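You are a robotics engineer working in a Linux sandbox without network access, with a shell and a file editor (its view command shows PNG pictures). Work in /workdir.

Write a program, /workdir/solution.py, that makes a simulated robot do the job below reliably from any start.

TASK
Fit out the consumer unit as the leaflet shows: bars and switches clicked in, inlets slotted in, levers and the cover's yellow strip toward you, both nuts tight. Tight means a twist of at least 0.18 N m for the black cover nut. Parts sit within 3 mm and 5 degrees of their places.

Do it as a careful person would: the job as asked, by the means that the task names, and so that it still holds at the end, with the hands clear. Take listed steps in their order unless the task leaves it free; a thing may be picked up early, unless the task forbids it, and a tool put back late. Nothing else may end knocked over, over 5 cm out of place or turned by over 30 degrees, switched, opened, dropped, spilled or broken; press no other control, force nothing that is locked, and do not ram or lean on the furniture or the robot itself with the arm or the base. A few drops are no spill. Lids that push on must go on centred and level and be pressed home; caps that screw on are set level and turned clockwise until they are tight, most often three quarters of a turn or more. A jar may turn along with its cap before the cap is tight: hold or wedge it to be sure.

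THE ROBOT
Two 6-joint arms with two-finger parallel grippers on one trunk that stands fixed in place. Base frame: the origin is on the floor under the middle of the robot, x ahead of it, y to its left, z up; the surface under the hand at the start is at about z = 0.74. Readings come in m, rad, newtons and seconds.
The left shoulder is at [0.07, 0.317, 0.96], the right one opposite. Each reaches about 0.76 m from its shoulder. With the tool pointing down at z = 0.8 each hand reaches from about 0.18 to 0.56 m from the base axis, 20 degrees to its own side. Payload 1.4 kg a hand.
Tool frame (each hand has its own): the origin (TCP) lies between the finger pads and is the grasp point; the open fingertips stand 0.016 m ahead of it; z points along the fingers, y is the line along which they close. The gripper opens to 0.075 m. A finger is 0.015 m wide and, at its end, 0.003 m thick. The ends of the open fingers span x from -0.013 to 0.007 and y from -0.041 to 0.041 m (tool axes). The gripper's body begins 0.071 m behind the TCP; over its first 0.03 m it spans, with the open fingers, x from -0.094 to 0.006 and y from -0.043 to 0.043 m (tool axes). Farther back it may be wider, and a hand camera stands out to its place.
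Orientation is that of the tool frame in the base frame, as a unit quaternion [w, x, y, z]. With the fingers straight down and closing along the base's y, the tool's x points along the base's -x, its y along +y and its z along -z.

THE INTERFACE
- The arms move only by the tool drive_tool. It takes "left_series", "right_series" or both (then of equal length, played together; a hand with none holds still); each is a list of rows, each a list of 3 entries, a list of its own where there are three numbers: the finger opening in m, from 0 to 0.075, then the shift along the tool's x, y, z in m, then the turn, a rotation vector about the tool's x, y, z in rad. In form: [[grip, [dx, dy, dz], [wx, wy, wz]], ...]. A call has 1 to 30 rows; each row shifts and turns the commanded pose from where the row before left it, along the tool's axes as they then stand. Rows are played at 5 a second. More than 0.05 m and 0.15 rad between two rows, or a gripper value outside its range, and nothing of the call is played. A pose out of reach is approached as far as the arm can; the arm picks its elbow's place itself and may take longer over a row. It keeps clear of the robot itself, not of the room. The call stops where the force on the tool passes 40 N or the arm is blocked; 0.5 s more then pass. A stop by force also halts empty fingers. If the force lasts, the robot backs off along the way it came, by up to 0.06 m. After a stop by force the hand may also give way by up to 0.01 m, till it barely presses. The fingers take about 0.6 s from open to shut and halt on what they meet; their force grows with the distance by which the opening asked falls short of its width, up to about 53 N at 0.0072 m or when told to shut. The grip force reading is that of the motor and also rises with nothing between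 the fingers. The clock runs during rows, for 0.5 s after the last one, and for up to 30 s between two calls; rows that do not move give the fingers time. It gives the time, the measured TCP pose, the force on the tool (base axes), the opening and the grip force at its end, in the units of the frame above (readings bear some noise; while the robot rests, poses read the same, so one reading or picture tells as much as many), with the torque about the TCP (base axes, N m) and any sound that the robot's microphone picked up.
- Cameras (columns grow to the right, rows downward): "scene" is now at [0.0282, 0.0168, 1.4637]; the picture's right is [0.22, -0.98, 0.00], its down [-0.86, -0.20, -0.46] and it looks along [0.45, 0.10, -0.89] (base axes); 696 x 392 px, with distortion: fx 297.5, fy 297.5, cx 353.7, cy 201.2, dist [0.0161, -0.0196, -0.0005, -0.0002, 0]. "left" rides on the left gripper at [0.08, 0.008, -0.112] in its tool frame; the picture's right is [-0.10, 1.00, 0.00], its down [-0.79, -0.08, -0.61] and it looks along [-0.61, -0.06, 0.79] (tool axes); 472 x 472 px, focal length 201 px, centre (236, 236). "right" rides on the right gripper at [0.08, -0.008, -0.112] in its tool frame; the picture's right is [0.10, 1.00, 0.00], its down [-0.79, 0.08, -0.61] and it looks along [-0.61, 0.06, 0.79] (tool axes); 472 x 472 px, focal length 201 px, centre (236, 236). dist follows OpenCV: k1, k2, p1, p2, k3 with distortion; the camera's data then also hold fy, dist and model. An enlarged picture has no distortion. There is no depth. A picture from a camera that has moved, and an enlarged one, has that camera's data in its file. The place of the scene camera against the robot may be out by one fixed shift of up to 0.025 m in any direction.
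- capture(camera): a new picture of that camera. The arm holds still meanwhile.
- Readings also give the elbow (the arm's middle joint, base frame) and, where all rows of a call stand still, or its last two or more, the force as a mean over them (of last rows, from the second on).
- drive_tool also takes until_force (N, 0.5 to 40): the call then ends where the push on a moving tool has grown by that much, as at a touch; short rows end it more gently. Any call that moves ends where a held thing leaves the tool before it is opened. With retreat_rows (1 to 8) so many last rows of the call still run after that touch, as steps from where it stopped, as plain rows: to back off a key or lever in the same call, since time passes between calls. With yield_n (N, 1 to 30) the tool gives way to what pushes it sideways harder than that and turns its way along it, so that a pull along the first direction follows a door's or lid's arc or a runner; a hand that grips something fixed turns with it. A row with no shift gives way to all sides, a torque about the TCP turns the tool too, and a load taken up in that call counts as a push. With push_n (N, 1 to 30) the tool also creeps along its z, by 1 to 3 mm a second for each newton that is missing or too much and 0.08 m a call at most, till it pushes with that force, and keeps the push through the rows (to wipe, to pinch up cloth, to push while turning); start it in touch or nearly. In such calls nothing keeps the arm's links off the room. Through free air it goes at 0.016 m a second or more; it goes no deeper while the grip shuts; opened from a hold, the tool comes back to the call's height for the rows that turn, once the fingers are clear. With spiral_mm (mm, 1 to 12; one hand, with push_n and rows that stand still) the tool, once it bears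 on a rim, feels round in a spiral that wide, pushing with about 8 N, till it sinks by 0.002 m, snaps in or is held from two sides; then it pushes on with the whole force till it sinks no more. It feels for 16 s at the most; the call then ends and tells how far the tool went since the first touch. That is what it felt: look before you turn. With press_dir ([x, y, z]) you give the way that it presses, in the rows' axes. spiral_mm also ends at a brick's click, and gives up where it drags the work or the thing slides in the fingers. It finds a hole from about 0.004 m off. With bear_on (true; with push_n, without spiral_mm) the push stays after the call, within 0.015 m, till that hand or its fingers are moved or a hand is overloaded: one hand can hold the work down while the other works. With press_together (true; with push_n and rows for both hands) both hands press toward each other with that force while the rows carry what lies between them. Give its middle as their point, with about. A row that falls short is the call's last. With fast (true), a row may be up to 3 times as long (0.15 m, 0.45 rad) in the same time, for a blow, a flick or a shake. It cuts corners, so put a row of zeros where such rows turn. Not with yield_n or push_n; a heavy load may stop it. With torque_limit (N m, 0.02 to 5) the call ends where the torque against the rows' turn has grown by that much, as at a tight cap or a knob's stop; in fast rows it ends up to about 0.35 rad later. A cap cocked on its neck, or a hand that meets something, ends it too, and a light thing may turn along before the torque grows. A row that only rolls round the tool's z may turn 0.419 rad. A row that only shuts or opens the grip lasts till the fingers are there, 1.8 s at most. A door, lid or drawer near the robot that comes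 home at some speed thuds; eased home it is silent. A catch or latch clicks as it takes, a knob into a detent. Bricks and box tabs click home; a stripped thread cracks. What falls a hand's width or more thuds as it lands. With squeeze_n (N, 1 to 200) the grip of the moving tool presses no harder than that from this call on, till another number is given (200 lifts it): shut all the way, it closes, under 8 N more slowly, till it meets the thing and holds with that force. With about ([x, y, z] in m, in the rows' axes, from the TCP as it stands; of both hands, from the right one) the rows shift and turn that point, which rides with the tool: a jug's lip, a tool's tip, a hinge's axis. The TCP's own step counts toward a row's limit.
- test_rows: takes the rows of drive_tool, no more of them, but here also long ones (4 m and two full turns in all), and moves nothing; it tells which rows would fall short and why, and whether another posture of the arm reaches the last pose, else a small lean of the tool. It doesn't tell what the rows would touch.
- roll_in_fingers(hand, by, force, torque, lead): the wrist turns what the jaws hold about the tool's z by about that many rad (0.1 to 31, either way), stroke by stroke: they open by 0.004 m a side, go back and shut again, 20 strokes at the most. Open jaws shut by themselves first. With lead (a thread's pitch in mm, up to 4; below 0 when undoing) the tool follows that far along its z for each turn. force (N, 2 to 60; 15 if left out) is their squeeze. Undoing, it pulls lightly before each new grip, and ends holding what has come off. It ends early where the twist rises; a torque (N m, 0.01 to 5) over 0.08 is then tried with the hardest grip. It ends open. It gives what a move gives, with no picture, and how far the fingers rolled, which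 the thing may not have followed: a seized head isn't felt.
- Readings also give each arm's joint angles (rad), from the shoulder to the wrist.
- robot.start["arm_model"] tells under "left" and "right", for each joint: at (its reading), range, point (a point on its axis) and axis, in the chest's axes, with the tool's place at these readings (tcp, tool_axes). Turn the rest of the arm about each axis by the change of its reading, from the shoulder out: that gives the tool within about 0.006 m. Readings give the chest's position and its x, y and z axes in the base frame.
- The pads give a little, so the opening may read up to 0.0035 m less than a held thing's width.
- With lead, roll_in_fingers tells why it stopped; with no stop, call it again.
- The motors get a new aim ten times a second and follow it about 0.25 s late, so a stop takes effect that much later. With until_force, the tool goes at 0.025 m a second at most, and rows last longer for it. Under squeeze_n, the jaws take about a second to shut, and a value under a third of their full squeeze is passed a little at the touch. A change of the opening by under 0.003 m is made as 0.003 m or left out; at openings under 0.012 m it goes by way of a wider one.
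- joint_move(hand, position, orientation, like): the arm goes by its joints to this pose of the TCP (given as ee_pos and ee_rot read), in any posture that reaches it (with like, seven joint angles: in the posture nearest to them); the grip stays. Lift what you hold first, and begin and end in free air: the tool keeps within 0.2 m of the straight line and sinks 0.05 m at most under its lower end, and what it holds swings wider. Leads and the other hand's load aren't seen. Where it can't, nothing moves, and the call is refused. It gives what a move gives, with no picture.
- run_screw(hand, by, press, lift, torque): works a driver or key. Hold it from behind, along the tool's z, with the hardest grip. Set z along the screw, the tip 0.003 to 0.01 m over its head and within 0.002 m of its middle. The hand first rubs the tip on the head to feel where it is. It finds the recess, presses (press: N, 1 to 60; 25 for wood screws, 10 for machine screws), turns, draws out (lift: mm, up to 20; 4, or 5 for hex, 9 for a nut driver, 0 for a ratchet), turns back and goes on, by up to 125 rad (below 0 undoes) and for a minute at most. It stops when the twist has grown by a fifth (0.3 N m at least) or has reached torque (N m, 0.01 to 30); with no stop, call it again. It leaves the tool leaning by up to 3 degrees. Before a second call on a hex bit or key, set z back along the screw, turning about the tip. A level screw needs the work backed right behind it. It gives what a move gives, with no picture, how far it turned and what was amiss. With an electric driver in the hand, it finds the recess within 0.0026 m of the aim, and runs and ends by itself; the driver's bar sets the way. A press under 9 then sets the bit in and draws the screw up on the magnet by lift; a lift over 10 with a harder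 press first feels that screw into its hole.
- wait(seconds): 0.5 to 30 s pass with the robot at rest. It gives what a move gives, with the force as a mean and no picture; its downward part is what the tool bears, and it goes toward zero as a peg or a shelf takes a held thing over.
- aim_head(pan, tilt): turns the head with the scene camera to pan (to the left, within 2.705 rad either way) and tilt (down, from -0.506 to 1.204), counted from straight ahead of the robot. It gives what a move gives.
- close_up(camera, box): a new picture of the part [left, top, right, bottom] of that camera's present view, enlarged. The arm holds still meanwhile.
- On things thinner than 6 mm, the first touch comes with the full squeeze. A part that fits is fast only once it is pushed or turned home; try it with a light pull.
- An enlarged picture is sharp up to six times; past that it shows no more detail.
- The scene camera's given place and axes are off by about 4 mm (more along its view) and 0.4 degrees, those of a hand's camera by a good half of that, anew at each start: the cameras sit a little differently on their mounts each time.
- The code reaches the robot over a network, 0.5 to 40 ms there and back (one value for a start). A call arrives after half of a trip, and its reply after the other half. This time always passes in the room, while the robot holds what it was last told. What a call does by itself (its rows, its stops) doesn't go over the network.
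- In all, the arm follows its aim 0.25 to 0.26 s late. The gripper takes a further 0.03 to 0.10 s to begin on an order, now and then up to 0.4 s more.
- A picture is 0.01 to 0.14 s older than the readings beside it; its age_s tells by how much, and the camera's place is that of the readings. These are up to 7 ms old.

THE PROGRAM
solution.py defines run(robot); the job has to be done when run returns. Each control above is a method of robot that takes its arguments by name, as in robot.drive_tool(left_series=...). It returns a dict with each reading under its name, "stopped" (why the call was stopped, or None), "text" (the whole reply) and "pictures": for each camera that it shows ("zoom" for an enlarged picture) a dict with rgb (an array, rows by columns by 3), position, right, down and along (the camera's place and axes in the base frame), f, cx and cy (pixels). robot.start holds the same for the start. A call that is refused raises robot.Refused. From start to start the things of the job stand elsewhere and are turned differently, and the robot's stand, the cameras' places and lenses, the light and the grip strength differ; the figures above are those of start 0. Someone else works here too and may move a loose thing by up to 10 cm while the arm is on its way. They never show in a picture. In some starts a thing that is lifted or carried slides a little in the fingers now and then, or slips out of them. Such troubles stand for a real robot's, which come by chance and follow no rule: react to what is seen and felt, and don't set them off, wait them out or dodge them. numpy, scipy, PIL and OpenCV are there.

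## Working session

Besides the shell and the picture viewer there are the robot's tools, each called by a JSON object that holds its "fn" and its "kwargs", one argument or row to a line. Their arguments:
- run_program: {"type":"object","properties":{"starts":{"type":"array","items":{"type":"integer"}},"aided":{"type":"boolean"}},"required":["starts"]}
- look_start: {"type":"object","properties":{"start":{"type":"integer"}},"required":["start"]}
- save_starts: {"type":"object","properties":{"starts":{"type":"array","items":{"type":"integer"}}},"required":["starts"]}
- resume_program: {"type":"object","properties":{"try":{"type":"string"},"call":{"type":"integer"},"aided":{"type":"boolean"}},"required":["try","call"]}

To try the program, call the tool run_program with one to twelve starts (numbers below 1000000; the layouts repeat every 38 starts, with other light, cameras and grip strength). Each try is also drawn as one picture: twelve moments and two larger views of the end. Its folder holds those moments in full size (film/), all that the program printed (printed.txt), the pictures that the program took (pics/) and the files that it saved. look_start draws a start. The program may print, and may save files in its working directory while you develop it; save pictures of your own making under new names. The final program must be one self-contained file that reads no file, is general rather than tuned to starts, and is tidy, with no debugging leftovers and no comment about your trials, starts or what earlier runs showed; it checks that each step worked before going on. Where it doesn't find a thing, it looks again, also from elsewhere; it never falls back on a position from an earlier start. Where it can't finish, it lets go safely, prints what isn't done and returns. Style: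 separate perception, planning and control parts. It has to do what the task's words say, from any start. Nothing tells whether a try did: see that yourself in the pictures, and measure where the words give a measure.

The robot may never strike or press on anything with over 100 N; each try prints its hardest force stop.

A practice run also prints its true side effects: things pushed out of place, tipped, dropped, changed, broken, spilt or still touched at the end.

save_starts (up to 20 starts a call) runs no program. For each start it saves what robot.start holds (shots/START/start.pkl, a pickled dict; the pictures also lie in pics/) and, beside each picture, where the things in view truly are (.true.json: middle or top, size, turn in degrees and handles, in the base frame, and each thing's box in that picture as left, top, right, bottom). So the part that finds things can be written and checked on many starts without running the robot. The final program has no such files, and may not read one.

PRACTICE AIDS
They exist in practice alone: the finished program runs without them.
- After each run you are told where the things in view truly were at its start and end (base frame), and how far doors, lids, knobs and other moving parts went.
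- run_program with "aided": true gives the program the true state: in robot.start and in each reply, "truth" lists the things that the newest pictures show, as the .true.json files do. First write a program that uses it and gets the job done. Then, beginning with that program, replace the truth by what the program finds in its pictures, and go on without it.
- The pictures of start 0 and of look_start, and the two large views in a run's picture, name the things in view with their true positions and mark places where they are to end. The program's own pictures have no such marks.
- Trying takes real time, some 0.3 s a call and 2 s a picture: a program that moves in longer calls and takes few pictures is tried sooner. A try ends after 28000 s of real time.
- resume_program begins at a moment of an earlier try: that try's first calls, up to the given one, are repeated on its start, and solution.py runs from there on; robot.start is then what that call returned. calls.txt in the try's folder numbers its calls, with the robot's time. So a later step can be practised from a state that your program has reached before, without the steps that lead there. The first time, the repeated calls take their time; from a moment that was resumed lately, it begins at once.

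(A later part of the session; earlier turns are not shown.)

```bash
cd /workdir/dev && ls && cat final.py && wc -l src/*
```

```text
_e.py
an10.py
an11.py
an12.py
an13.py
an14.py
an15.py
an16.py
an4.py
an5.py
an6.py
an7.py
an8.py
an9.py
build.sh
cal1.py
cal2.py
cal3.py
cal4.py
cal5.py
devlib.py
ed.py
exp1.py
exp10.py
exp11.py
exp12.py
exp13.py
exp2.py
exp20.py
exp21.py
exp22.py
exp3.py
exp4.py
exp5.py
exp6.py
exp7.py
exp8.py
exp9.py
explib.py
f1.py
far.py
final.py
fitmodel.py
fm1.py
fm2.py
fm3.py
fm4.py
lg.sh
mkworlds.py
mont.py
mv.sh
nt.sh
off.py
p1.py
p2.py
p3.py
p4.py
par.json
part.sh
pmodels.py
res.sh
sc1.py
sc2.py
sm.py
src
src_s10
src_s6
src_s7
src_s8
src_s9
t1.py
t10.py
t11.py
t12.py
t2.py
t3.py
t4.py
t5.py
t6.py
t7.py
t8.py
t9.py
truth.py
util.py
v1.py
v2.py
why.py
why2.py
# builds the tidy solution.py: drops the dev-only lines
import glob,re,ast,sys
s=''.join(open(f).read() for f in sorted(glob.glob('/workdir/dev/src/*.py')))
s=''.join(l for l in s.splitlines(True) if not re.match(r'\s*(if [^:]*: )?(say|log|show|checkpoint)\(|\s*body\.q =',l))
out=sys.argv[1] if len(sys.argv)>1 else '/workdir/solution.py'
open(out,'w').write(s)
t=ast.parse(s)
import builtins,collections
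names=collections.Counter(re.findall(r'[A-Za-z_]\w*',re.sub(r'""".*?"""|#[^\n]*','',s,flags=re.S)))
defs=[n.name for n in ast.walk(t) if isinstance(n,(ast.FunctionDef,ast.ClassDef))]+[n.id for n in ast.walk(t) if isinstance(n,ast.Name) and isinstance(n.ctx,ast.Store)]+[n.attr for n in ast.walk(t) if isinstance(n,ast.Attribute) and isinstance(n.ctx,ast.Store)]
print('used once:',sorted({d for d in defs if names[d]==1}))
stored=set(defs)|{a.arg for a in ast.walk(t) if isinstance(a,ast.arg)}|{(a.asname or a.name) for a in ast.walk(t) if isinstance(a,ast.alias)}|{h.name for h in ast.walk(t) if isinstance(h,ast.ExceptHandler)}
print('undefined:',sorted({n.id for n in ast.walk(t) if isinstance(n,ast.Name)}-stored-set(dir(builtins))))
for f in ast.walk(t):
    if isinstance(f,ast.FunctionDef):
        st={n.id for n in ast.walk(f) if isinstance(n,ast.Name) and isinstance(n.ctx,ast.Store)}|{a.arg for a in f.args.args}
        un=st-{n.id for n in ast.walk(f) if isinstance(n,ast.Name) and isinstance(n.ctx,ast.Load)}-{'_','self'}
        if un: print('unused in',f.name,un)
loaded={n.attr for n in ast.walk(t) if isinstance(n,ast.Attribute) and isinstance(n.ctx,ast.Load)}
print('attrs never read:',sorted({n.attr for n in ast.walk(t) if isinstance(n,ast.Attribute) and isinstance(n.ctx,ast.Store)}-loaded))
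print(len(s.splitlines()),'lines; over 130:',sum(len(l)>130 for l in s.splitlines()))
   182 src/a_geom.py
   112 src/b_shapes.py
   118 src/c_models.py
   279 src/d_vision.py
   290 src/e_detect.py
   109 src/f_track.py
    96 src/g_world.py
   510 src/h_plan.py
   290 src/i_arm.py
   583 src/j_job.py
  2569 total
# NOTES (dev only)
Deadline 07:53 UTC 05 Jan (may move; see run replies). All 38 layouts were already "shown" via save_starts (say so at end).
Leaflet order: 2) bars L->R green, blue, blue (front holders, screws up) 3) 4 inlets (back slots) 4) red main (slots1-2)+RCD (3-4)
5) 3 breakers 6) RCD 7) 3 breakers 8) cover (yellow strip toward robot) 9) 2 nuts on posts. Levers toward robot.
Truth lists only 16 things (no nuts, no base, only one of the 2 blue bars). shots/N = saved starts 0..39; dev/truth.py; dev/mont.py (montage).
Bars nearly always lie on side; wide switches mostly on side; breakers upright yaw -137..-47; inlets upright any yaw; cover any yaw, right side.
Parts lie up to 0.76 m from the left shoulder (top-down reach ~0.55) -> tilted grasps needed. Table z=0.74, always wood.
```

```bash
cd /workdir/dev && cp -r src src_s11 && python3 final.py /tmp/final.py && sed -n 1,415p /tmp/final.py
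```

```text
used once: ['run']
undefined: []
attrs never read: []
2539 lines; over 130: 10
"""Fits out a consumer unit with two arms: bars, inlets, switches, cover and nuts.

The file has five parts: geometry, models of the things, perception, planning, control.
Poses are 4 x 4 matrices; lengths are in metres unless a model table says millimetres.
"""
import collections
import contextlib
import copy
import functools
import itertools

import cv2
import numpy as np
from scipy.spatial import ConvexHull
from scipy.spatial.transform import Rotation

# ======================================================================================
# Geometry and arm kinematics
# ======================================================================================

DEG = np.pi / 180
MM = 1e-3
EX, EY, EZ = np.eye(3)
HANDS = ("left", "right")
TABLE_Z = 0.74
RANDOM = np.random.default_rng(0)


def unit(v):
    v = np.asarray(v, float)
    return v / np.maximum(np.linalg.norm(v, axis=-1, keepdims=True), 1e-12)


def rot(vector):
    return Rotation.from_rotvec(np.array(vector, float)).as_matrix()


def rotvec(matrix):
    return Rotation.from_matrix(matrix[..., :3, :3]).as_rotvec()


def pose(position=(0, 0, 0), rotation=np.eye(3)):
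    position, rotation = np.asarray(position, float), np.asarray(rotation, float)
    T = np.zeros(np.broadcast_shapes(position.shape[:-1], rotation.shape[:-2]) + (4, 4))
    T[..., :3, :3], T[..., :3, 3], T[..., 3, 3] = rotation, position, 1
    return T


def inv(T):
    R = np.swapaxes(T[..., :3, :3], -1, -2)
    return pose(-(R @ T[..., :3, 3:])[..., 0], R)


def apply(T, points):
    return np.asarray(points, float) @ T[:3, :3].T + T[:3, 3]


def apply_each(poses, points):
    return points @ np.swapaxes(poses[..., :3, :3], -1, -2) + poses[..., None, :3, 3]


def shifted(T, shift):
    """T moved by a vector that is given in the outer frame."""
    return pose(shift) @ T


def raised(T, height):
    return shifted(T, height * EZ)


def turned(T, vector, about=None):
    """T turned by a rotation vector about a point, both given in the outer frame."""
    about = T[:3, 3] if about is None else np.asarray(about, float)
    R = rot(vector)
    return pose(about - R @ about, R) @ T


def between(A, B, fractions):
    """Poses on the straight way from A to B."""
    s = np.asarray(fractions, float)[..., None]
    turn = rotvec(B[:3, :3] @ A[:3, :3].T)
    return pose(A[:3, 3] + s * (B[:3, 3] - A[:3, 3]), rot(s * turn) @ A[:3, :3])


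def gap(A, B):
    """Distance and angle between two poses."""
    return (float(np.linalg.norm(A[:3, 3] - B[:3, 3])),
            float(np.linalg.norm(rotvec(A[:3, :3] @ B[:3, :3].T))))


def wrap(angle):
    return (angle + np.pi) % (2 * np.pi) - np.pi


class Kinematics:
    """Closed-form kinematics of one arm, for whole arrays of poses or joint angles at once.

    The six angles are: swing, shoulder, elbow, wrist pitch, wrist yaw, roll. With all of them
    at zero the upper arm is upright, and forearm and tool point ahead.
    """
    SHOULDER_OUT, UPPER, FORE, FORE_UP, WRIST = 0.02, 0.264, 0.245, 0.06, 0.074
    WRIST_IN_TOOL = np.array([-0.044, 0.0, -0.1663])
    TOOL_AT_ZERO = np.array([[0.0, 0, 1], [0, 1, 0], [-1, 0, 0]])
    STIFFNESS = np.array([80.0, 80, 80, 10, 10, 10])
    JOINTS = [0, 1, 3, 4, 5, 6]
    READING_AT_ZERO = np.array([0, 0, np.pi / 2, 0, np.pi / 2, 0])

    def __init__(self, hand, arm_model, chest):
        self.sign = np.array([-1, 1, 1, 1, 1, -1] if hand == "left" else [1, 1, 1, 1, -1, 1])
        self.camera_skew = 0.1 if hand == "left" else -0.1
        points = np.array(arm_model["point"]) + chest
        self.root = np.array([points[0, 0], points[0, 1], points[1, 2]])
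        ends = self.from_reading(np.array(arm_model["range"]).T)
        self.low, self.high = ends.min(0), ends.max(0)

    def from_reading(self, reading):
        return (np.asarray(reading)[..., self.JOINTS] - self.READING_AT_ZERO) * self.sign

    def chain(self, q):
        """Points on the six joints, their axes, and the tool's pose."""
        q = np.asarray(q, float)
        axes_at_zero = (EZ, EY, EY, EY, EZ, EX)
        links = (self.SHOULDER_OUT * EX, self.UPPER * EZ, self.FORE * EX + self.FORE_UP * EZ,
                 self.WRIST * EX, 0 * EX, -self.TOOL_AT_ZERO @ self.WRIST_IN_TOOL)
        R = np.broadcast_to(np.eye(3), q.shape[:-1] + (3, 3))
        p = np.broadcast_to(self.root, q.shape[:-1] + (3,))
        points, axes = [], []
        for j in range(6):
            points.append(p)
            axes.append(R @ axes_at_zero[j])
            R = R @ rot(q[..., j, None].reshape(-1, 1) * axes_at_zero[j]).reshape(R.shape)
            p = p + R @ links[j]
        return np.stack(points, -2), np.stack(axes, -2), pose(p, R @ self.TOOL_AT_ZERO)

    def forward(self, q):
        return self.chain(q)[2]

    def bend(self, q):
        """The elbow's angle from straight."""
        return q[..., 2] + np.pi / 2 - np.arctan2(self.FORE_UP, self.FORE)

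    def jacobian(self, q):
        """Shift and turn of the tool for a unit turn of each joint."""
        points, axes, T = self.chain(q)
        return np.vstack([np.cross(axes, T[:3, 3] - points).T, axes.T])

    def weight_torques(self, q):
        """The torques that the arm's own weight puts on its joints."""
        points, axes, T = self.chain(q)
        weights = ((15, points[1:3].mean(0), 1), (15, (points[2] + 2 * points[3]) / 3, 2),
                   (4, points[4] + 0.04 * axes[4], 3), (8, apply(T, (-0.04, 0, -0.09)), 5))
        return sum((np.cross(place - points, -weight * EZ) * axes).sum(1) * (np.arange(6) <= link)
                   for weight, place, link in weights)

    def give(self, q, point):
        """How far each joint gives for a newton along x, y and z at a point of the tool."""
        points, axes, T = self.chain(q)
        return np.cross(axes, apply(T, point) - points) / self.STIFFNESS[:, None]

    def inverse(self, T, offsets=0.0):
        """Joint angles, less offsets, for tool poses, and how far (rad) they keep from the nearest limit."""
        R = T[..., :3, :3]
        wrist = T[..., :3, 3] + R @ self.WRIST_IN_TOOL - self.root
        swing = np.arctan2(wrist[..., 1], wrist[..., 0])
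        zero = np.zeros_like(swing)
        out = np.stack([np.cos(swing), np.sin(swing), zero], -1)
        side = np.stack([-np.sin(swing), np.cos(swing), zero], -1)
        z = R[..., 2]
        pitch = np.arctan2(-z[..., 2], (z * out).sum(-1))
        yaw = np.arcsin(np.clip((z * side).sum(-1), -1, 1))
        down = -(out * np.sin(pitch)[..., None] + EZ * np.cos(pitch)[..., None])
        roll = np.arctan2(-(R[..., 1] * down).sum(-1), (R[..., 0] * down).sum(-1))
        r = np.hypot(wrist[..., 0], wrist[..., 1]) - self.SHOULDER_OUT - self.WRIST * np.cos(pitch)
        h = wrist[..., 2] + self.WRIST * np.sin(pitch)
        fore = np.hypot(self.FORE, self.FORE_UP)
        cosine = (r * r + h * h - self.UPPER ** 2 - fore ** 2) / (2 * self.UPPER * fore)
        bend = np.arccos(np.clip(cosine, -1, 1))
        shoulder = np.arctan2(r, h) - np.arctan2(fore * np.sin(bend), self.UPPER + fore * np.cos(bend))
        elbow = bend - np.pi / 2 + np.arctan2(self.FORE_UP, self.FORE)
        q = np.stack([swing, shoulder, elbow, wrap(pitch - shoulder - elbow), yaw, roll], -1) - offsets
        room = np.minimum(np.minimum(q - self.low, self.high - q).min(-1), bend / 2)
        return q, np.where(np.abs(cosine) <= 1, room, np.minimum(room, 1 - np.abs(cosine)))


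# ======================================================================================
# Models: every thing is a union of coloured convex solids
# ======================================================================================

WOOD, WHITE, GREY, SLATE = (140, 96, 60), (215, 210, 202), (160, 160, 156), (72, 72, 73)
BLACK, STEEL, BRASS, YELLOW = (45, 44, 44), (135, 130, 120), (150, 108, 30), (215, 175, 50)
BLUE, GREEN, RED, SOOT = (52, 100, 175), (50, 135, 55), (190, 45, 40), (12, 12, 12)


class Solid:
    """A convex solid through rings of points (mm), which run anticlockwise, lowest first."""

    def __init__(self, rings, colour, smooth=False, sharp=True):
        self.rings = np.array(rings, float)
        self.colour, self.smooth = colour, smooth
        self.sharp = sharp  # whether its edges are exact and steady enough to be fitted

    def moved(self, shift=(0, 0, 0), turn=(0, 0, 0)):
        return Solid(self.rings @ rot(turn).T + shift, self.colour, self.smooth, self.sharp)

    def faces_and_edges(self):
        """Planes (normal, offset), and edges (two ends, two face normals, smooth or not)."""
        V = self.rings * MM
        ahead = np.roll(V, -1, 1)
        sides = unit(np.cross(ahead[1:] - V[:-1], V[1:] - ahead[:-1]))
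        caps = unit(np.cross(V, ahead).sum(1))[[0, -1]] * [[-1], [1]]
        normals = np.vstack([caps, sides.reshape(-1, 3)])
        planes = np.column_stack([normals, (V.reshape(-1, 3) @ normals.T).max(0)])
        count = V.shape[1]
        layers = np.concatenate([np.tile(caps[0], (1, count, 1)), sides, np.tile(caps[1], (1, count, 1))])
        around = np.stack([V, ahead, layers[:-1], layers[1:]], 2).reshape(-1, 4, 3)
        upward = np.stack([V[:-1], V[1:], sides, np.roll(sides, 1, 1)], 2).reshape(-1, 4, 3)
        smooth = np.r_[np.zeros(len(around), bool), np.full(len(upward), self.smooth)]
        return planes, np.concatenate([around, upward]), smooth


def rect(x, y, z):
    """A level rectangle; x and y are half sizes or (from, to) pairs."""
    (x0, x1), (y0, y1) = (sorted(v) if np.ndim(v) else (-v, v) for v in (x, y))
    return [(x0, y0, z), (x1, y0, z), (x1, y1, z), (x0, y1, z)]


def box(x, y, z, colour, sharp=True):
    return Solid([rect(x, y, z[0]), rect(x, y, z[1])], colour, sharp=sharp)


def cylinder(x, y, radius, z, colour, sharp=True, sides=14):
    angles = np.arange(sides) * 2 * np.pi / sides
    radius = radius * (1 + np.pi ** 2 / (3 * sides ** 2))
    rings = [[(x + radius * np.cos(a), y + radius * np.sin(a), h) for a in angles] for h in z]
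    return Solid(rings, colour, smooth=True, sharp=sharp)


class Shape:
    """Solids packed into arrays, with points sampled along their edges."""
    PLANES, CORNERS = 16, 28

    def __init__(self, solids, spacing=1.5 * MM):
        self.colour = np.array([s.colour for s in solids], float)
        self.sharp = np.array([s.sharp for s in solids])
        self.corners = np.array([np.resize(s.rings * MM, (self.CORNERS, 3)) for s in solids])
        planes, edges, smooth = zip(*(s.faces_and_edges() for s in solids))
        self.planes = np.array([np.resize(p, (self.PLANES, 4)) for p in planes])
        owner = np.repeat(np.arange(len(solids)), [len(e) for e in edges])
        self.edges = np.concatenate(edges)
        lengths = np.linalg.norm(self.edges[:, 1] - self.edges[:, 0], axis=1)
        counts = np.round(lengths / spacing + 0.2).astype(int) * self.sharp[owner]
        order = np.random.default_rng(0).permutation(counts.sum())
        self.edge = np.repeat(np.arange(len(counts)), counts)[order]
        self.fraction = np.concatenate([(np.arange(n) + 0.5) / n for n in counts])[order]
        ends = self.edges[self.edge]
        self.points = ends[:, 0] + self.fraction[:, None] * (ends[:, 1] - ends[:, 0])
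        self.directions = unit(ends[:, 1] - ends[:, 0])
        self.normals = ends[:, 2:]
        self.smooth = np.concatenate(smooth)[self.edge]
        self.owner = owner[self.edge]
        self.low, self.high = self.corners.min((0, 1)), self.corners.max((0, 1))
        self.middle = (self.low + self.high) / 2
        self.radius = np.linalg.norm(self.high - self.low) / 2
        low, high = self.corners.min(1), self.corners.max(1)
        within = ((low[:, None] > low - 0.3 * MM) & (high[:, None] < high + 0.3 * MM)).all(2)
        self.blocks = np.stack([low, high])[:, within.sum(1) == 1]

    def distance(self, points, far):
        """How far points are from the boxes round the solids; only roughly beyond `far`."""
        def from_box(p, low, high):
            beyond = np.maximum(low - p, p - high)
            return np.sqrt((np.maximum(beyond, 0) ** 2).sum(-1)) + np.minimum(beyond.max(-1), 0)

        distance = from_box(points, self.low, self.high)
        close = distance < far
        distance[close] = from_box(points[close, None], *self.blocks).min(-1)
        return distance


class Body:
    """A thing of some kind at a pose."""

    def __init__(self, kind, T):
        self.kind, self.T = kind, T
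        self.fixed = kind in ("unit", "leaflet", "trunk")
        self.redness = 0.0  # of a wide switch: how much more red than blue was seen on it

    @property
    def shape(self):
        return SHAPES[self.kind]

    @property
    def middle(self):
        return apply(self.T, self.shape.middle)


SIDES = (-1, 1)
UPRIGHT_DISC = (np.pi / 2, 0, 0)

# Places in the unit's frame (mm): x runs along the rail to the right, y away from the robot.
FLOOR, RIM, POST_X, POST_TOP, STUD_TOP = 3.5, 21, 138, 52, 69.5
RAIL_SEAT, PITCH, COVER_SEAT, COVER_TOP = 5.5, 18.2, 22.5, 33
THREAD_START, STUD_FREE = 60.5, 16.5
BAR_X, BAR_Y = (-80, 0, 80), -66
INLET_X, INLET_Y = (-84, -28, 28, 84), 80.1


def switch_shape(modules, colour):
    """A rail switch standing on its feet, with the lever toward -y."""
    w = 9 * modules - 0.15
    solids = [box(w, 41, (5.6, 44), WHITE), box(w, 22.1, (44, 66), WHITE),
              box(w - 2.1, (-16.7, -10.4), (66, 73), colour), box(w - 2, (-18, 0), (66, 66.4), colour)]
    for s in SIDES:
        foot = (17.8 * s, 41 * s)
        solids.append(Solid([rect(w - 1.5, (20.1 * s, 40 * s), 0), rect(w, foot, 2.5), rect(w, foot, 5.6)], WHITE))
        for x in 18 * (np.arange(modules) - (modules - 1) / 2):
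            solids.append(cylinder(x, 32 * s, 3.8, (44, 44.2), STEEL, sharp=False, sides=8))
            solids.append(box((x - 3.9, x + 3.9), (41 * s, 41.2 * s), (20, 30), BLACK))
    if colour == BLUE:
        solids.append(box((4.2, 12.9), (7.2, 16), (66, 67.6), YELLOW))
    return Shape(solids)


def bar_shape(colour):
    solids = [Solid([rect(29, 5.5, 0), rect(30, 6.5, 1), rect(30, 6.5, 16)], colour), box(28, 3.75, (16, 24), BRASS)]
    for x in 9 * (np.arange(6) - 2.5):
        solids.append(cylinder(x, 0, 2.6, (24, 26), STEEL, sharp=False, sides=8))
        solids.append(cylinder(x, 20, 1.95, (-3.85, 3.85), BLACK, sides=8).moved(turn=UPRIGHT_DISC))
    return Shape(solids, 1.2 * MM)


def inlet_shape():
    return Shape([box(17.3, 6.9, (0, 36), SLATE), box(22, 2, (0, 35), SLATE),
                  cylinder(0, 18, 11.5, (-7.4, 7.4), (190, 180, 170)).moved(turn=UPRIGHT_DISC)], 1.2 * MM)


def nut_shape():
    return Shape([cylinder(0, 0, 12.1, (12.5, 26.4), BLACK), cylinder(0, 0, 9, (0, 2.4), BLACK),
                  cylinder(0, 0, 6.7, (2.4, 12.5), BLACK), cylinder(0, 0, 2.75, (26.4, 26.5), SOOT, sides=8)], MM)


def cover_shape():
    """The cover with its window and the collar round it; the yellow strip lies toward -y."""
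    plate, collar = (COVER_TOP - 2.5, COVER_TOP), (COVER_TOP, 46)
    solids = [box(111, (-60, -38), (COVER_TOP, COVER_TOP + 0.2), YELLOW), box(155, (-95, -92), (0, plate[0]), WHITE)]
    for s in SIDES:
        solids += [box(155, (23.5 * s, 95 * s), plate, WHITE), box((111 * s, 155 * s), 23.5, plate, WHITE),
                   box((112 * s, 155 * s), (92, 95), (0, plate[0]), WHITE), box((152 * s, 155 * s), 92, (0, plate[0]), WHITE),
                   box(113.9, (23.5 * s, 26.4 * s), collar, WHITE), box((111 * s, 113.9 * s), 23.5, collar, WHITE),
                   cylinder(POST_X * s, 0, 3.3, (COVER_TOP, COVER_TOP + 0.05), BLACK, sharp=False, sides=8)]
    return Shape(solids, 2.5 * MM)


def pocket(x, y, half_x, half_y, cheek, top, wall, lead):
    """Two U-shaped guides with a lead-in, which take a part by its ends."""
    levels = ((0, FLOOR), (0, top - lead), (lead, top))
    solids = []
    for s in SIDES:
        end = x + s * (half_x + wall)
        across = (y - half_y - wall, y + half_y + wall)
        solids.append(Solid([rect((x + s * (half_x + d), end), across, z) for d, z in levels], GREY))
        for r in SIDES:
            rings = [rect((x + s * cheek, end), (y + r * (half_y + d), y + r * (half_y + wall)), z) for d, z in levels]
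            solids.append(Solid(rings, GREY))
    return solids


def unit_shape():
    solids = [box(155, 95, (0, FLOOR), GREY), box(155, (-95, -92.1), (FLOOR, RIM), GREY),
              box(121, 17.5, (FLOOR, 10.5), STEEL, sharp=False)]
    for s in SIDES:
        stop = [rect((x * s, 118 * s), 22, z) for x, z in ((109.5, FLOOR), (109.5, 25), (112.5, 29.2))]
        solids += [box((152.1 * s, 155 * s), 92.1, (FLOOR, RIM), GREY), Solid(stop, SLATE),
                   box((112 * s, 155 * s), (92.1, 95), (FLOOR, RIM), GREY),
                   box((155 * s, 177 * s), 11.9, (0, FLOOR), GREY),
                   cylinder(POST_X * s, 0, 7, (FLOOR, POST_TOP), GREY),
                   cylinder(POST_X * s, 0, 2.5, (POST_TOP, STUD_TOP), STEEL, sharp=False, sides=8)]
    for x in BAR_X:
        solids += pocket(x, BAR_Y, 30.3, 6.8, 24.4, 9, 2.7, 2.3)
    for x in INLET_X:
        solids += pocket(x, INLET_Y, 22.3, 2.3, 18.3, 27.2, 3.1, 1.8)
    return Shape(solids, 2.5 * MM)


def finger_shape(side):
    """A finger as its hand's camera sees it, in the tool's axes and with the pad at y = 0."""
    levels = ((-62, -94, 4, 30), (-35, -56, 2.5, 20), (-11, -32.5, 1.3, 8), (15, -6.5, 0, 2.5))
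    rings = [[(back, side * inner, z), (5, side * inner, z), (5, side * outer, z), (back, side * (inner + 2), z)][::side]
             for z, back, inner, outer in levels]
    return Shape([Solid(rings[k:k + 2], BLACK, sharp=k == 2) for k in range(3)], MM)


SHAPES = {"finger +": finger_shape(1), "finger -": finger_shape(-1),
          "breaker": switch_shape(1, BLACK), "main switch": switch_shape(2, RED),
          "leakage switch": switch_shape(2, BLUE), "earth bar": bar_shape(GREEN),
          "neutral bar": bar_shape(BLUE), "inlet": inlet_shape(), "nut": nut_shape(),
          "cover": cover_shape(), "unit": unit_shape(),
          "leaflet": Shape([box(210, (0, 2), (0, 305), WHITE)], 2.5 * MM),
          "trunk": Shape([box((-100, 163), 434, (780, 857), BLACK, False), box((-120, 20), 70, (857, 1400), BLACK)], 1)}
WIDE_SWITCHES, BARS = ("main switch", "leakage switch"), ("earth bar", "neutral bar")
SWITCHES = WIDE_SWITCHES + ("breaker",)
LATCHING = BARS + SWITCHES
WEIGHTS = {"main switch": 2.0, "leakage switch": 2.0, "breaker": 1.1, "earth bar": 0.5, "neutral bar": 0.5,
           "inlet": 0.2, "nut": 0.1, "cover": 2.5}


def resting(kind, up, x=0.0, y=0.0, yaw=0.0):
    """The pose of a thing that rests on the table with this axis up and its middle over x, y."""
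    shape = SHAPES[kind]
    R = rot(yaw * EZ) @ Rotation.align_vectors([EZ], [up])[0].as_matrix()
    middle = R @ shape.middle
    return pose((x - middle[0], y - middle[1], TABLE_Z - (shape.corners @ R[2]).min()), R)


# ======================================================================================
```

```bash
cd /workdir/dev && sed -n 1,300p src/j_job.py
```

```text
# ======================================================================================
# Control: the job
# ======================================================================================

Step = collections.namedtuple("Step", "name kind place mouth")  # mouth: the height at which it meets its guides


def leaflet_steps():
    """The parts in the leaflet's order, with their places in the unit's frame."""
    rows = [(kind, (x, BAR_Y, FLOOR), 6) for kind, x in zip(("earth bar", "neutral bar", "neutral bar"), BAR_X)]
    rows += [("inlet", (x, INLET_Y, FLOOR), 23.3) for x in INLET_X]
    used = 0
    for kind in ["main switch"] + (["leakage switch"] + ["breaker"] * 3) * 2:
        modules = 2 if kind in WIDE_SWITCHES else 1
        rows.append((kind, ((used + modules / 2 - 6) * PITCH, 0, RAIL_SEAT), 5.5))
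        used += modules
    rows += [("cover", (0, 0, COVER_SEAT), STUD_FREE)]
    rows += [("nut", (side * POST_X, 0, THREAD_START), STUD_TOP - THREAD_START) for side in SIDES]
    return [Step("%s (part %d)" % (kind, k + 1), kind, pose(np.array(place) * MM), mouth * MM)
            for k, (kind, place, mouth) in enumerate(rows)]


class Job:
    PARKED = (115 * DEG, 0.05, 0.2, 1.3, 0, 0)
    READY = (-0.5, 0.05, 0.3, 1.2, 0, 0)
    NUT_SQUEEZE, NUT_TORQUE = 36, 0.45  # with this squeeze the fingers slip before the thread can strip

    def __init__(self, robot):
        self.robot, self.steps = robot, leaflet_steps()
        self.arms = {hand: Arm(robot, hand) for hand in HANDS}
        self.arm = self.head = self.world = self.planner = self.taken = None
        self.steps_done = self.snaps_before_part = self.unheard_latches = 0

    def begin(self):
        """Takes the arms out of the view, finds the things and gets to know both hands."""
        for arm in self.arms.values():
            arm.jump(self.posture(arm, self.PARKED))
        kinds = [step.kind for step in self.steps]
        for pan in (0, -0.15, 0.15):
            self.head = Head(self.robot, pan)
            picture = self.head.picture()
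            world = World(*survey(picture, kinds), kinds)
            if world.of_kind("unit"):
                break
        else:
            raise Trouble("the consumer unit cannot be seen")
        self.world, self.head.T = world, picture.T
        say("survey", len(self.world.bodies), keep(picture, Outline(picture, self.world.bodies)))
        if self.missing():
            self.find_in(Finder(picture))
        self.planner = Planner(self.world, {hand: arm.model for hand, arm in self.arms.items()})
        for hand in HANDS[::-1]:
            self.get_to_know(hand)
        self.search_with_hands(picture)

    @staticmethod
    def posture(arm, left_angles):
        return np.array(left_angles) * (1 if arm.hand == "left" else (-1, 1, 1, 1, -1, -1))

    def use(self, hand):
        """Makes this hand the working one; the other keeps out of the way."""
        if self.arm and self.arm.hand != hand:
            self.travel(self.posture(self.arm, self.PARKED))
            self.arm.adrift = True  # a stop of the other arm changes this one's command, too
        self.arm = self.arms.get(hand)

    def get_to_know(self, hand):
        """Finds where a hand truly is, from postures that are far apart."""
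        self.use(hand)
        arm = self.arm
        self.travel(self.posture(arm, self.READY))
        arm.find_own_fingers()
        marks = [apply(body.T, body.shape.points[:int(150 * body.shape.radius)]) for body in self.world.bodies if body.kind != "leaflet"]
        postures, in_view = self.router(arm).viewpoints(arm.mount, np.vstack(marks))
        postures = list(postures[(in_view > 0).sum(1) > 25][:40])
        for _ in range(min(9, len(postures))):
            doubts = np.array([np.linalg.norm(arm.model.doubt(q)[:3]) for q in postures])
            if doubts.max() < 2.7 * MM:
                return
            self.travel(postures.pop(np.argmax(np.log(doubts) - 0.1 * np.abs(np.array(postures) - arm.q).sum(1))))
            arm.look(self.world, wide=True)
        raise Trouble("the %s hand's camera does not show the things where they should be" % hand)

    def router(self, arm):
        load = apply(arm.hold, arm.held.shape.points[:150]) if arm.held else np.zeros((0, 3))
        return Router(self.world, arm.model, max(arm.opening, arm.grip), load)

    def travel(self, q):
        arm = self.arm
        if arm.adrift:
            with contextlib.suppress(self.robot.Refused):
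                arm.jump(arm.q)
        way = self.router(arm).way(arm.q, q)
        if way is None:
            raise Trouble("there is no free way for the %s arm" % arm.hand)
        arm.follow(way)

    def look(self, target=None):
        return self.arm.look(self.world, target)

    def missing(self):
        return self.world.missing(arm.held for arm in self.arms.values() if arm.held)

    def find_in(self, finder, occluders=()):
        found = finder.find(self.missing(), self.world.bodies + list(occluders), thorough=True)
        say("  found", [(b.kind, b.middle / MM, b.T[2, :3], b.q) for b in found], keep(finder.picture, Outline(finder.picture, self.world.bodies + found)))
        self.world.bodies += found
        sort_wide_switches(self.world.loose())

    def search_with_hands(self, scene, views=8):
        """Looks for missing things with the hands' cameras, in the likeliest places first."""
        spots, weights = self.world.hiding_places(scene)
        for _ in range(views):
            if not self.missing():
                break
            options = []
            for arm in self.arms.values():
                postures, in_view = self.router(arm).viewpoints(arm.mount, spots, 600)
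                cameras = (arm.model.rough_chain(postures)[2] @ arm.mount)[:, None, :3, 3]
                past_trunk = cameras[..., 0] > 0.25
                worth = (in_view * past_trunk * unit(cameras - spots)[..., 2] ** 3) @ weights * (1.5 if arm is self.arm else 1)
                options.append((worth.max(), arm.hand, postures[worth.argmax()]))
            _, hand, posture = max(options, key=lambda option: option[0])
            self.use(hand)
            self.travel(posture)
            picture = self.look().picture
            self.find_in(Finder(picture, picture.T[:2, 3] - 0.35, picture.T[:2, 3] + 0.35), self.arm.fingers())
            weights[picture.holds(picture.project(spots))] *= 0.6
            weights[self.world.spots_in_view(picture, spots)] *= 0.3
        self.world.lost_at = []

    def take_stock(self):
        """Checks all things on the table anew and searches for those that are missing."""
        self.use(None)
        picture = self.head.picture()
        self.world.review(picture)
        self.find_in(Finder(picture))
        self.search_with_hands(picture)

    def look_around(self, target=None):
        """Looks with the hand's and the scene camera before the hand goes down."""
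        fit = self.look(target)
        for picture in [fit.picture] * fit.good + [self.head.picture(2, 1)]:
            self.world.notice_gaps(picture, self.arm.fingers() + [self.arm.held] * bool(self.arm.held))
        if self.world.lost_at and self.missing():
            raise Trouble("a %s is no longer where it was" % self.missing()[0])
        if fit.bad:
            self.planner.shunned.append((self.arm.hand, raised(self.arm.pose, -Planner.LIFT)))
            raise Trouble("the %s hand's camera does not show the things where they should be" % self.arm.hand)
        return fit

    def carry(self, *poses, **options):
        """Brings the held thing through these poses."""
        self.arm.move(*(T @ inv(self.arm.hold) for T in poses), **options)

    def off(self, T):
        """Where the held thing is in the frame of a pose."""
        return (inv(T) @ self.arm.held_pose)[:3, 3]

    def identify(self, body, fit):
        """Makes sure of a loose thing's place, and of a switch's kind and side; tells whether these were as known."""
        kind, T = body.kind, body.T
        others = near(body, self.world.bodies) + self.arm.fingers()
        if kind in SWITCHES and 0.35 < fit.support(body)[0] < 0.65:
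            read_lever(fit.picture, body, others)
        if fit.support(body)[0] < 0.65 and refit_resting(fit.picture, body, others) < 0.55:
            self.world.lose(body)
            self.find_in(Finder(fit.picture, body.middle[:2] - 0.2, body.middle[:2] + 0.2), self.arm.fingers())
            if self.missing():
                raise Trouble("the %s is not where it should be" % kind)
            self.world.lost_at = []
            return False
        if kind in SWITCHES:
            read_lever(fit.picture, body, others)
            sort_wide_switches(self.world.loose())
        return body.kind == kind and gap(body.T, T)[1] < 1

    def close_on(self, body, move):
        """Shuts the fingers on a thing; gives the tool's due pose, or None if it has to be planned anew."""
        body.T = move.source
        self.use(move.hand)
        arm = self.arm
        arm.grip = opening_for(move.width, move.skew)
        self.travel(arm.joints_for(raised(move.pick, Planner.LIFT)))
        if not self.identify(body, self.look_around(body)):
            return None
        deeper = 4 * MM * unit(move.pick[:3, 2] * (1, 1, 0)) * (move.aim == "drag")
        grasp = inv(move.source) @ move.pick
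        arm.move(raised(body.T @ grasp, 0.035), body.T @ grasp)
        for _ in range(2):
            self.look(body)
            say("  at", err(body.T @ grasp, arm.pose))
            if gap(arm.pose, body.T @ grasp)[0] > 1.5 * MM:
                arm.move(body.T @ grasp)
            if gap(arm.pose, body.T @ grasp)[0] < 4 * MM:
                if deeper.any():
                    arm.move(shifted(body.T @ grasp, deeper), touching=True)
                arm.set_grip(0)
                return body.T @ grasp
        self.planner.shunned.append((arm.hand, move.pick))
        raise Trouble("the fingers did not get round the %s" % body.kind)

    def drag(self, body, move):
        """Pulls a thing along the table, and finds it again."""
        arm, shift = self.arm, (move.place - move.pick)[:3, 3]
        say("  drag", arm.opening / MM, shift / MM, arm.kinematics.bend(arm.q))
        if arm.opening > move.width - 6 * MM:
            arm.move(shifted(arm.pose, shift + 2 * MM * EZ), speed=0.2, touching=True)
            body.T = shifted(body.T, shift)
        else:
            self.planner.shunned.append((arm.hand, move.pick))
        arm.set_grip(max(arm.opening + FINGER_GAP, opening_for(move.width, move.skew)))
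        arm.move(raised(arm.pose, Planner.LIFT))
        self.identify(body, self.look(body))

    def lift(self, body, move, due):
        """Lifts a thing that the fingers have shut on."""
        arm = self.arm
        if not -4 * MM < arm.opening - move.width < 2 * MM + 0.017 * abs(move.skew):
            self.planner.shunned.append((arm.hand, move.pick))
            say("  opening", arm.opening / MM)
            arm.set_grip(max(arm.opening + 2 * FINGER_GAP, opening_for(move.width, move.skew)))
            raise Trouble("the fingers did not close on the %s" % body.kind)
        self.world.bodies = [other for other in self.world.bodies if other is not body]
        self.taken = move
        miss = inv(arm.pose) @ due
        grasp = grasps_of(body.kind).T[move.grasp[1:]]
        body.T = arm.pose @ pose(miss[:3, 3] * (1, 0, 1), rot(rotvec(miss) * EY)) @ inv(grasp)
        arm.take(body)
        clear = shifted(arm.pose, self.world.way_out(body))
        arm.move(clear, raised(clear, Planner.LIFT))
        if move.skew:  # the fingers may or may not have turned it
            arm.choose_hold(between(arm.hold, inv(move.pick) @ move.source, (0, 1, 0.5)))
        self.look()
        say("  hold", err(np.eye(4), arm.hold @ grasp), arm.opening / MM, 'w', arm.lag.values[-1])

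    def let_go(self, room=FINGER_GAP):
        arm, body = self.arm, self.arm.held
        body.T = arm.held_pose
        arm.set_grip(arm.opening + 2 * room)
        arm.take(None)
        self.world.bodies.append(body)
        arm.move(raised(arm.pose, Planner.LIFT))

    def set_down(self, move):
        arm, body = self.arm, self.arm.held
        self.travel(arm.joints_for(raised(move.place, Planner.LIFT)))
        if body.kind == "cover":  # it hides the table from the cameras
            self.look()
        else:
            self.look_around()
        T = move.place @ arm.hold
        T = raised(T, TABLE_Z - MM - apply(T, body.shape.corners)[..., 2].min())
        self.carry(T, touching=True)
        say("  down", err(T, arm.held_pose), 'w', arm.lag.values[-1])
        self.let_go()
        settled = turned(move.target, rotvec(body.T @ inv(move.target)) * EZ)
        body.T = shifted(settled, (body.middle - apply(settled, body.shape.middle)) * (1, 1, 0))
        fit = self.look(body)
        say("  rests", fit.support(body))
        self.identify(body, fit)

    def hover(self, T, tolerance):
        """Brings the held thing to a pose in free air, as exactly as the joints allow."""
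        for _ in range(3):
            self.carry(raised(T, 0.7 * (self.arm.held_pose - T)[2, 3]), T)
            say("  hover", err(T, self.arm.held_pose))
            if np.abs(self.off(T)[:2]).max() < tolerance:
                break
        if np.linalg.norm(self.off(T)) > 15 * MM:
            raise Trouble("something is in the way of the %s" % self.arm.held.kind)

    def mount(self, step, move):
        arm, body, seat = self.arm, self.arm.held, move.target
        aside = self.world.unit.T[:3, 0] * 3.5 * MM * (body.kind in SWITCHES)
        self.travel(arm.joints_for(shifted(seat @ inv(arm.hold), 2 * aside + Planner.LIFT * EZ)))
        self.look()
        self.carry(shifted(seat, aside + max(0.035, step.mouth + 0.015) * EZ))
        self.look()
        self.snaps_before_part = self.snaps()
        checkpoint(self, "hover", step, move)
        drop = (seat - self.world.unit.T @ step.place)[2, 3] * (step.kind not in SWITCHES)
        if not self.insert(step._replace(mouth=max(step.mouth - drop, 0)), seat):
            self.planner.shunned.append((arm.hand, move.place))
            raise Trouble("the %s does not go into its place" % body.kind)
        self.let_go(FINGER_GAP + 0.06 * abs(seat[2, 1]))
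        body.T, body.fixed = self.world.unit.T @ step.place, True
        if not self.sits(body, body.T):
            self.count_as_loose(body)
            raise Trouble("the %s has not stayed in its place" % body.kind)

    def count_as_loose(self, body):
        """Finds out how a part lies that is not in its seat."""
        body.fixed = False
        picture = self.look().picture
        support = refit_tumbled(picture, body, near(body, self.world.bodies) + self.arm.fingers())
        say("  tumbled", support, err(self.world.unit.T, body.T), keep(picture, Outline(picture, [body], self.world.others(body))))
        if support < 0.55:
```

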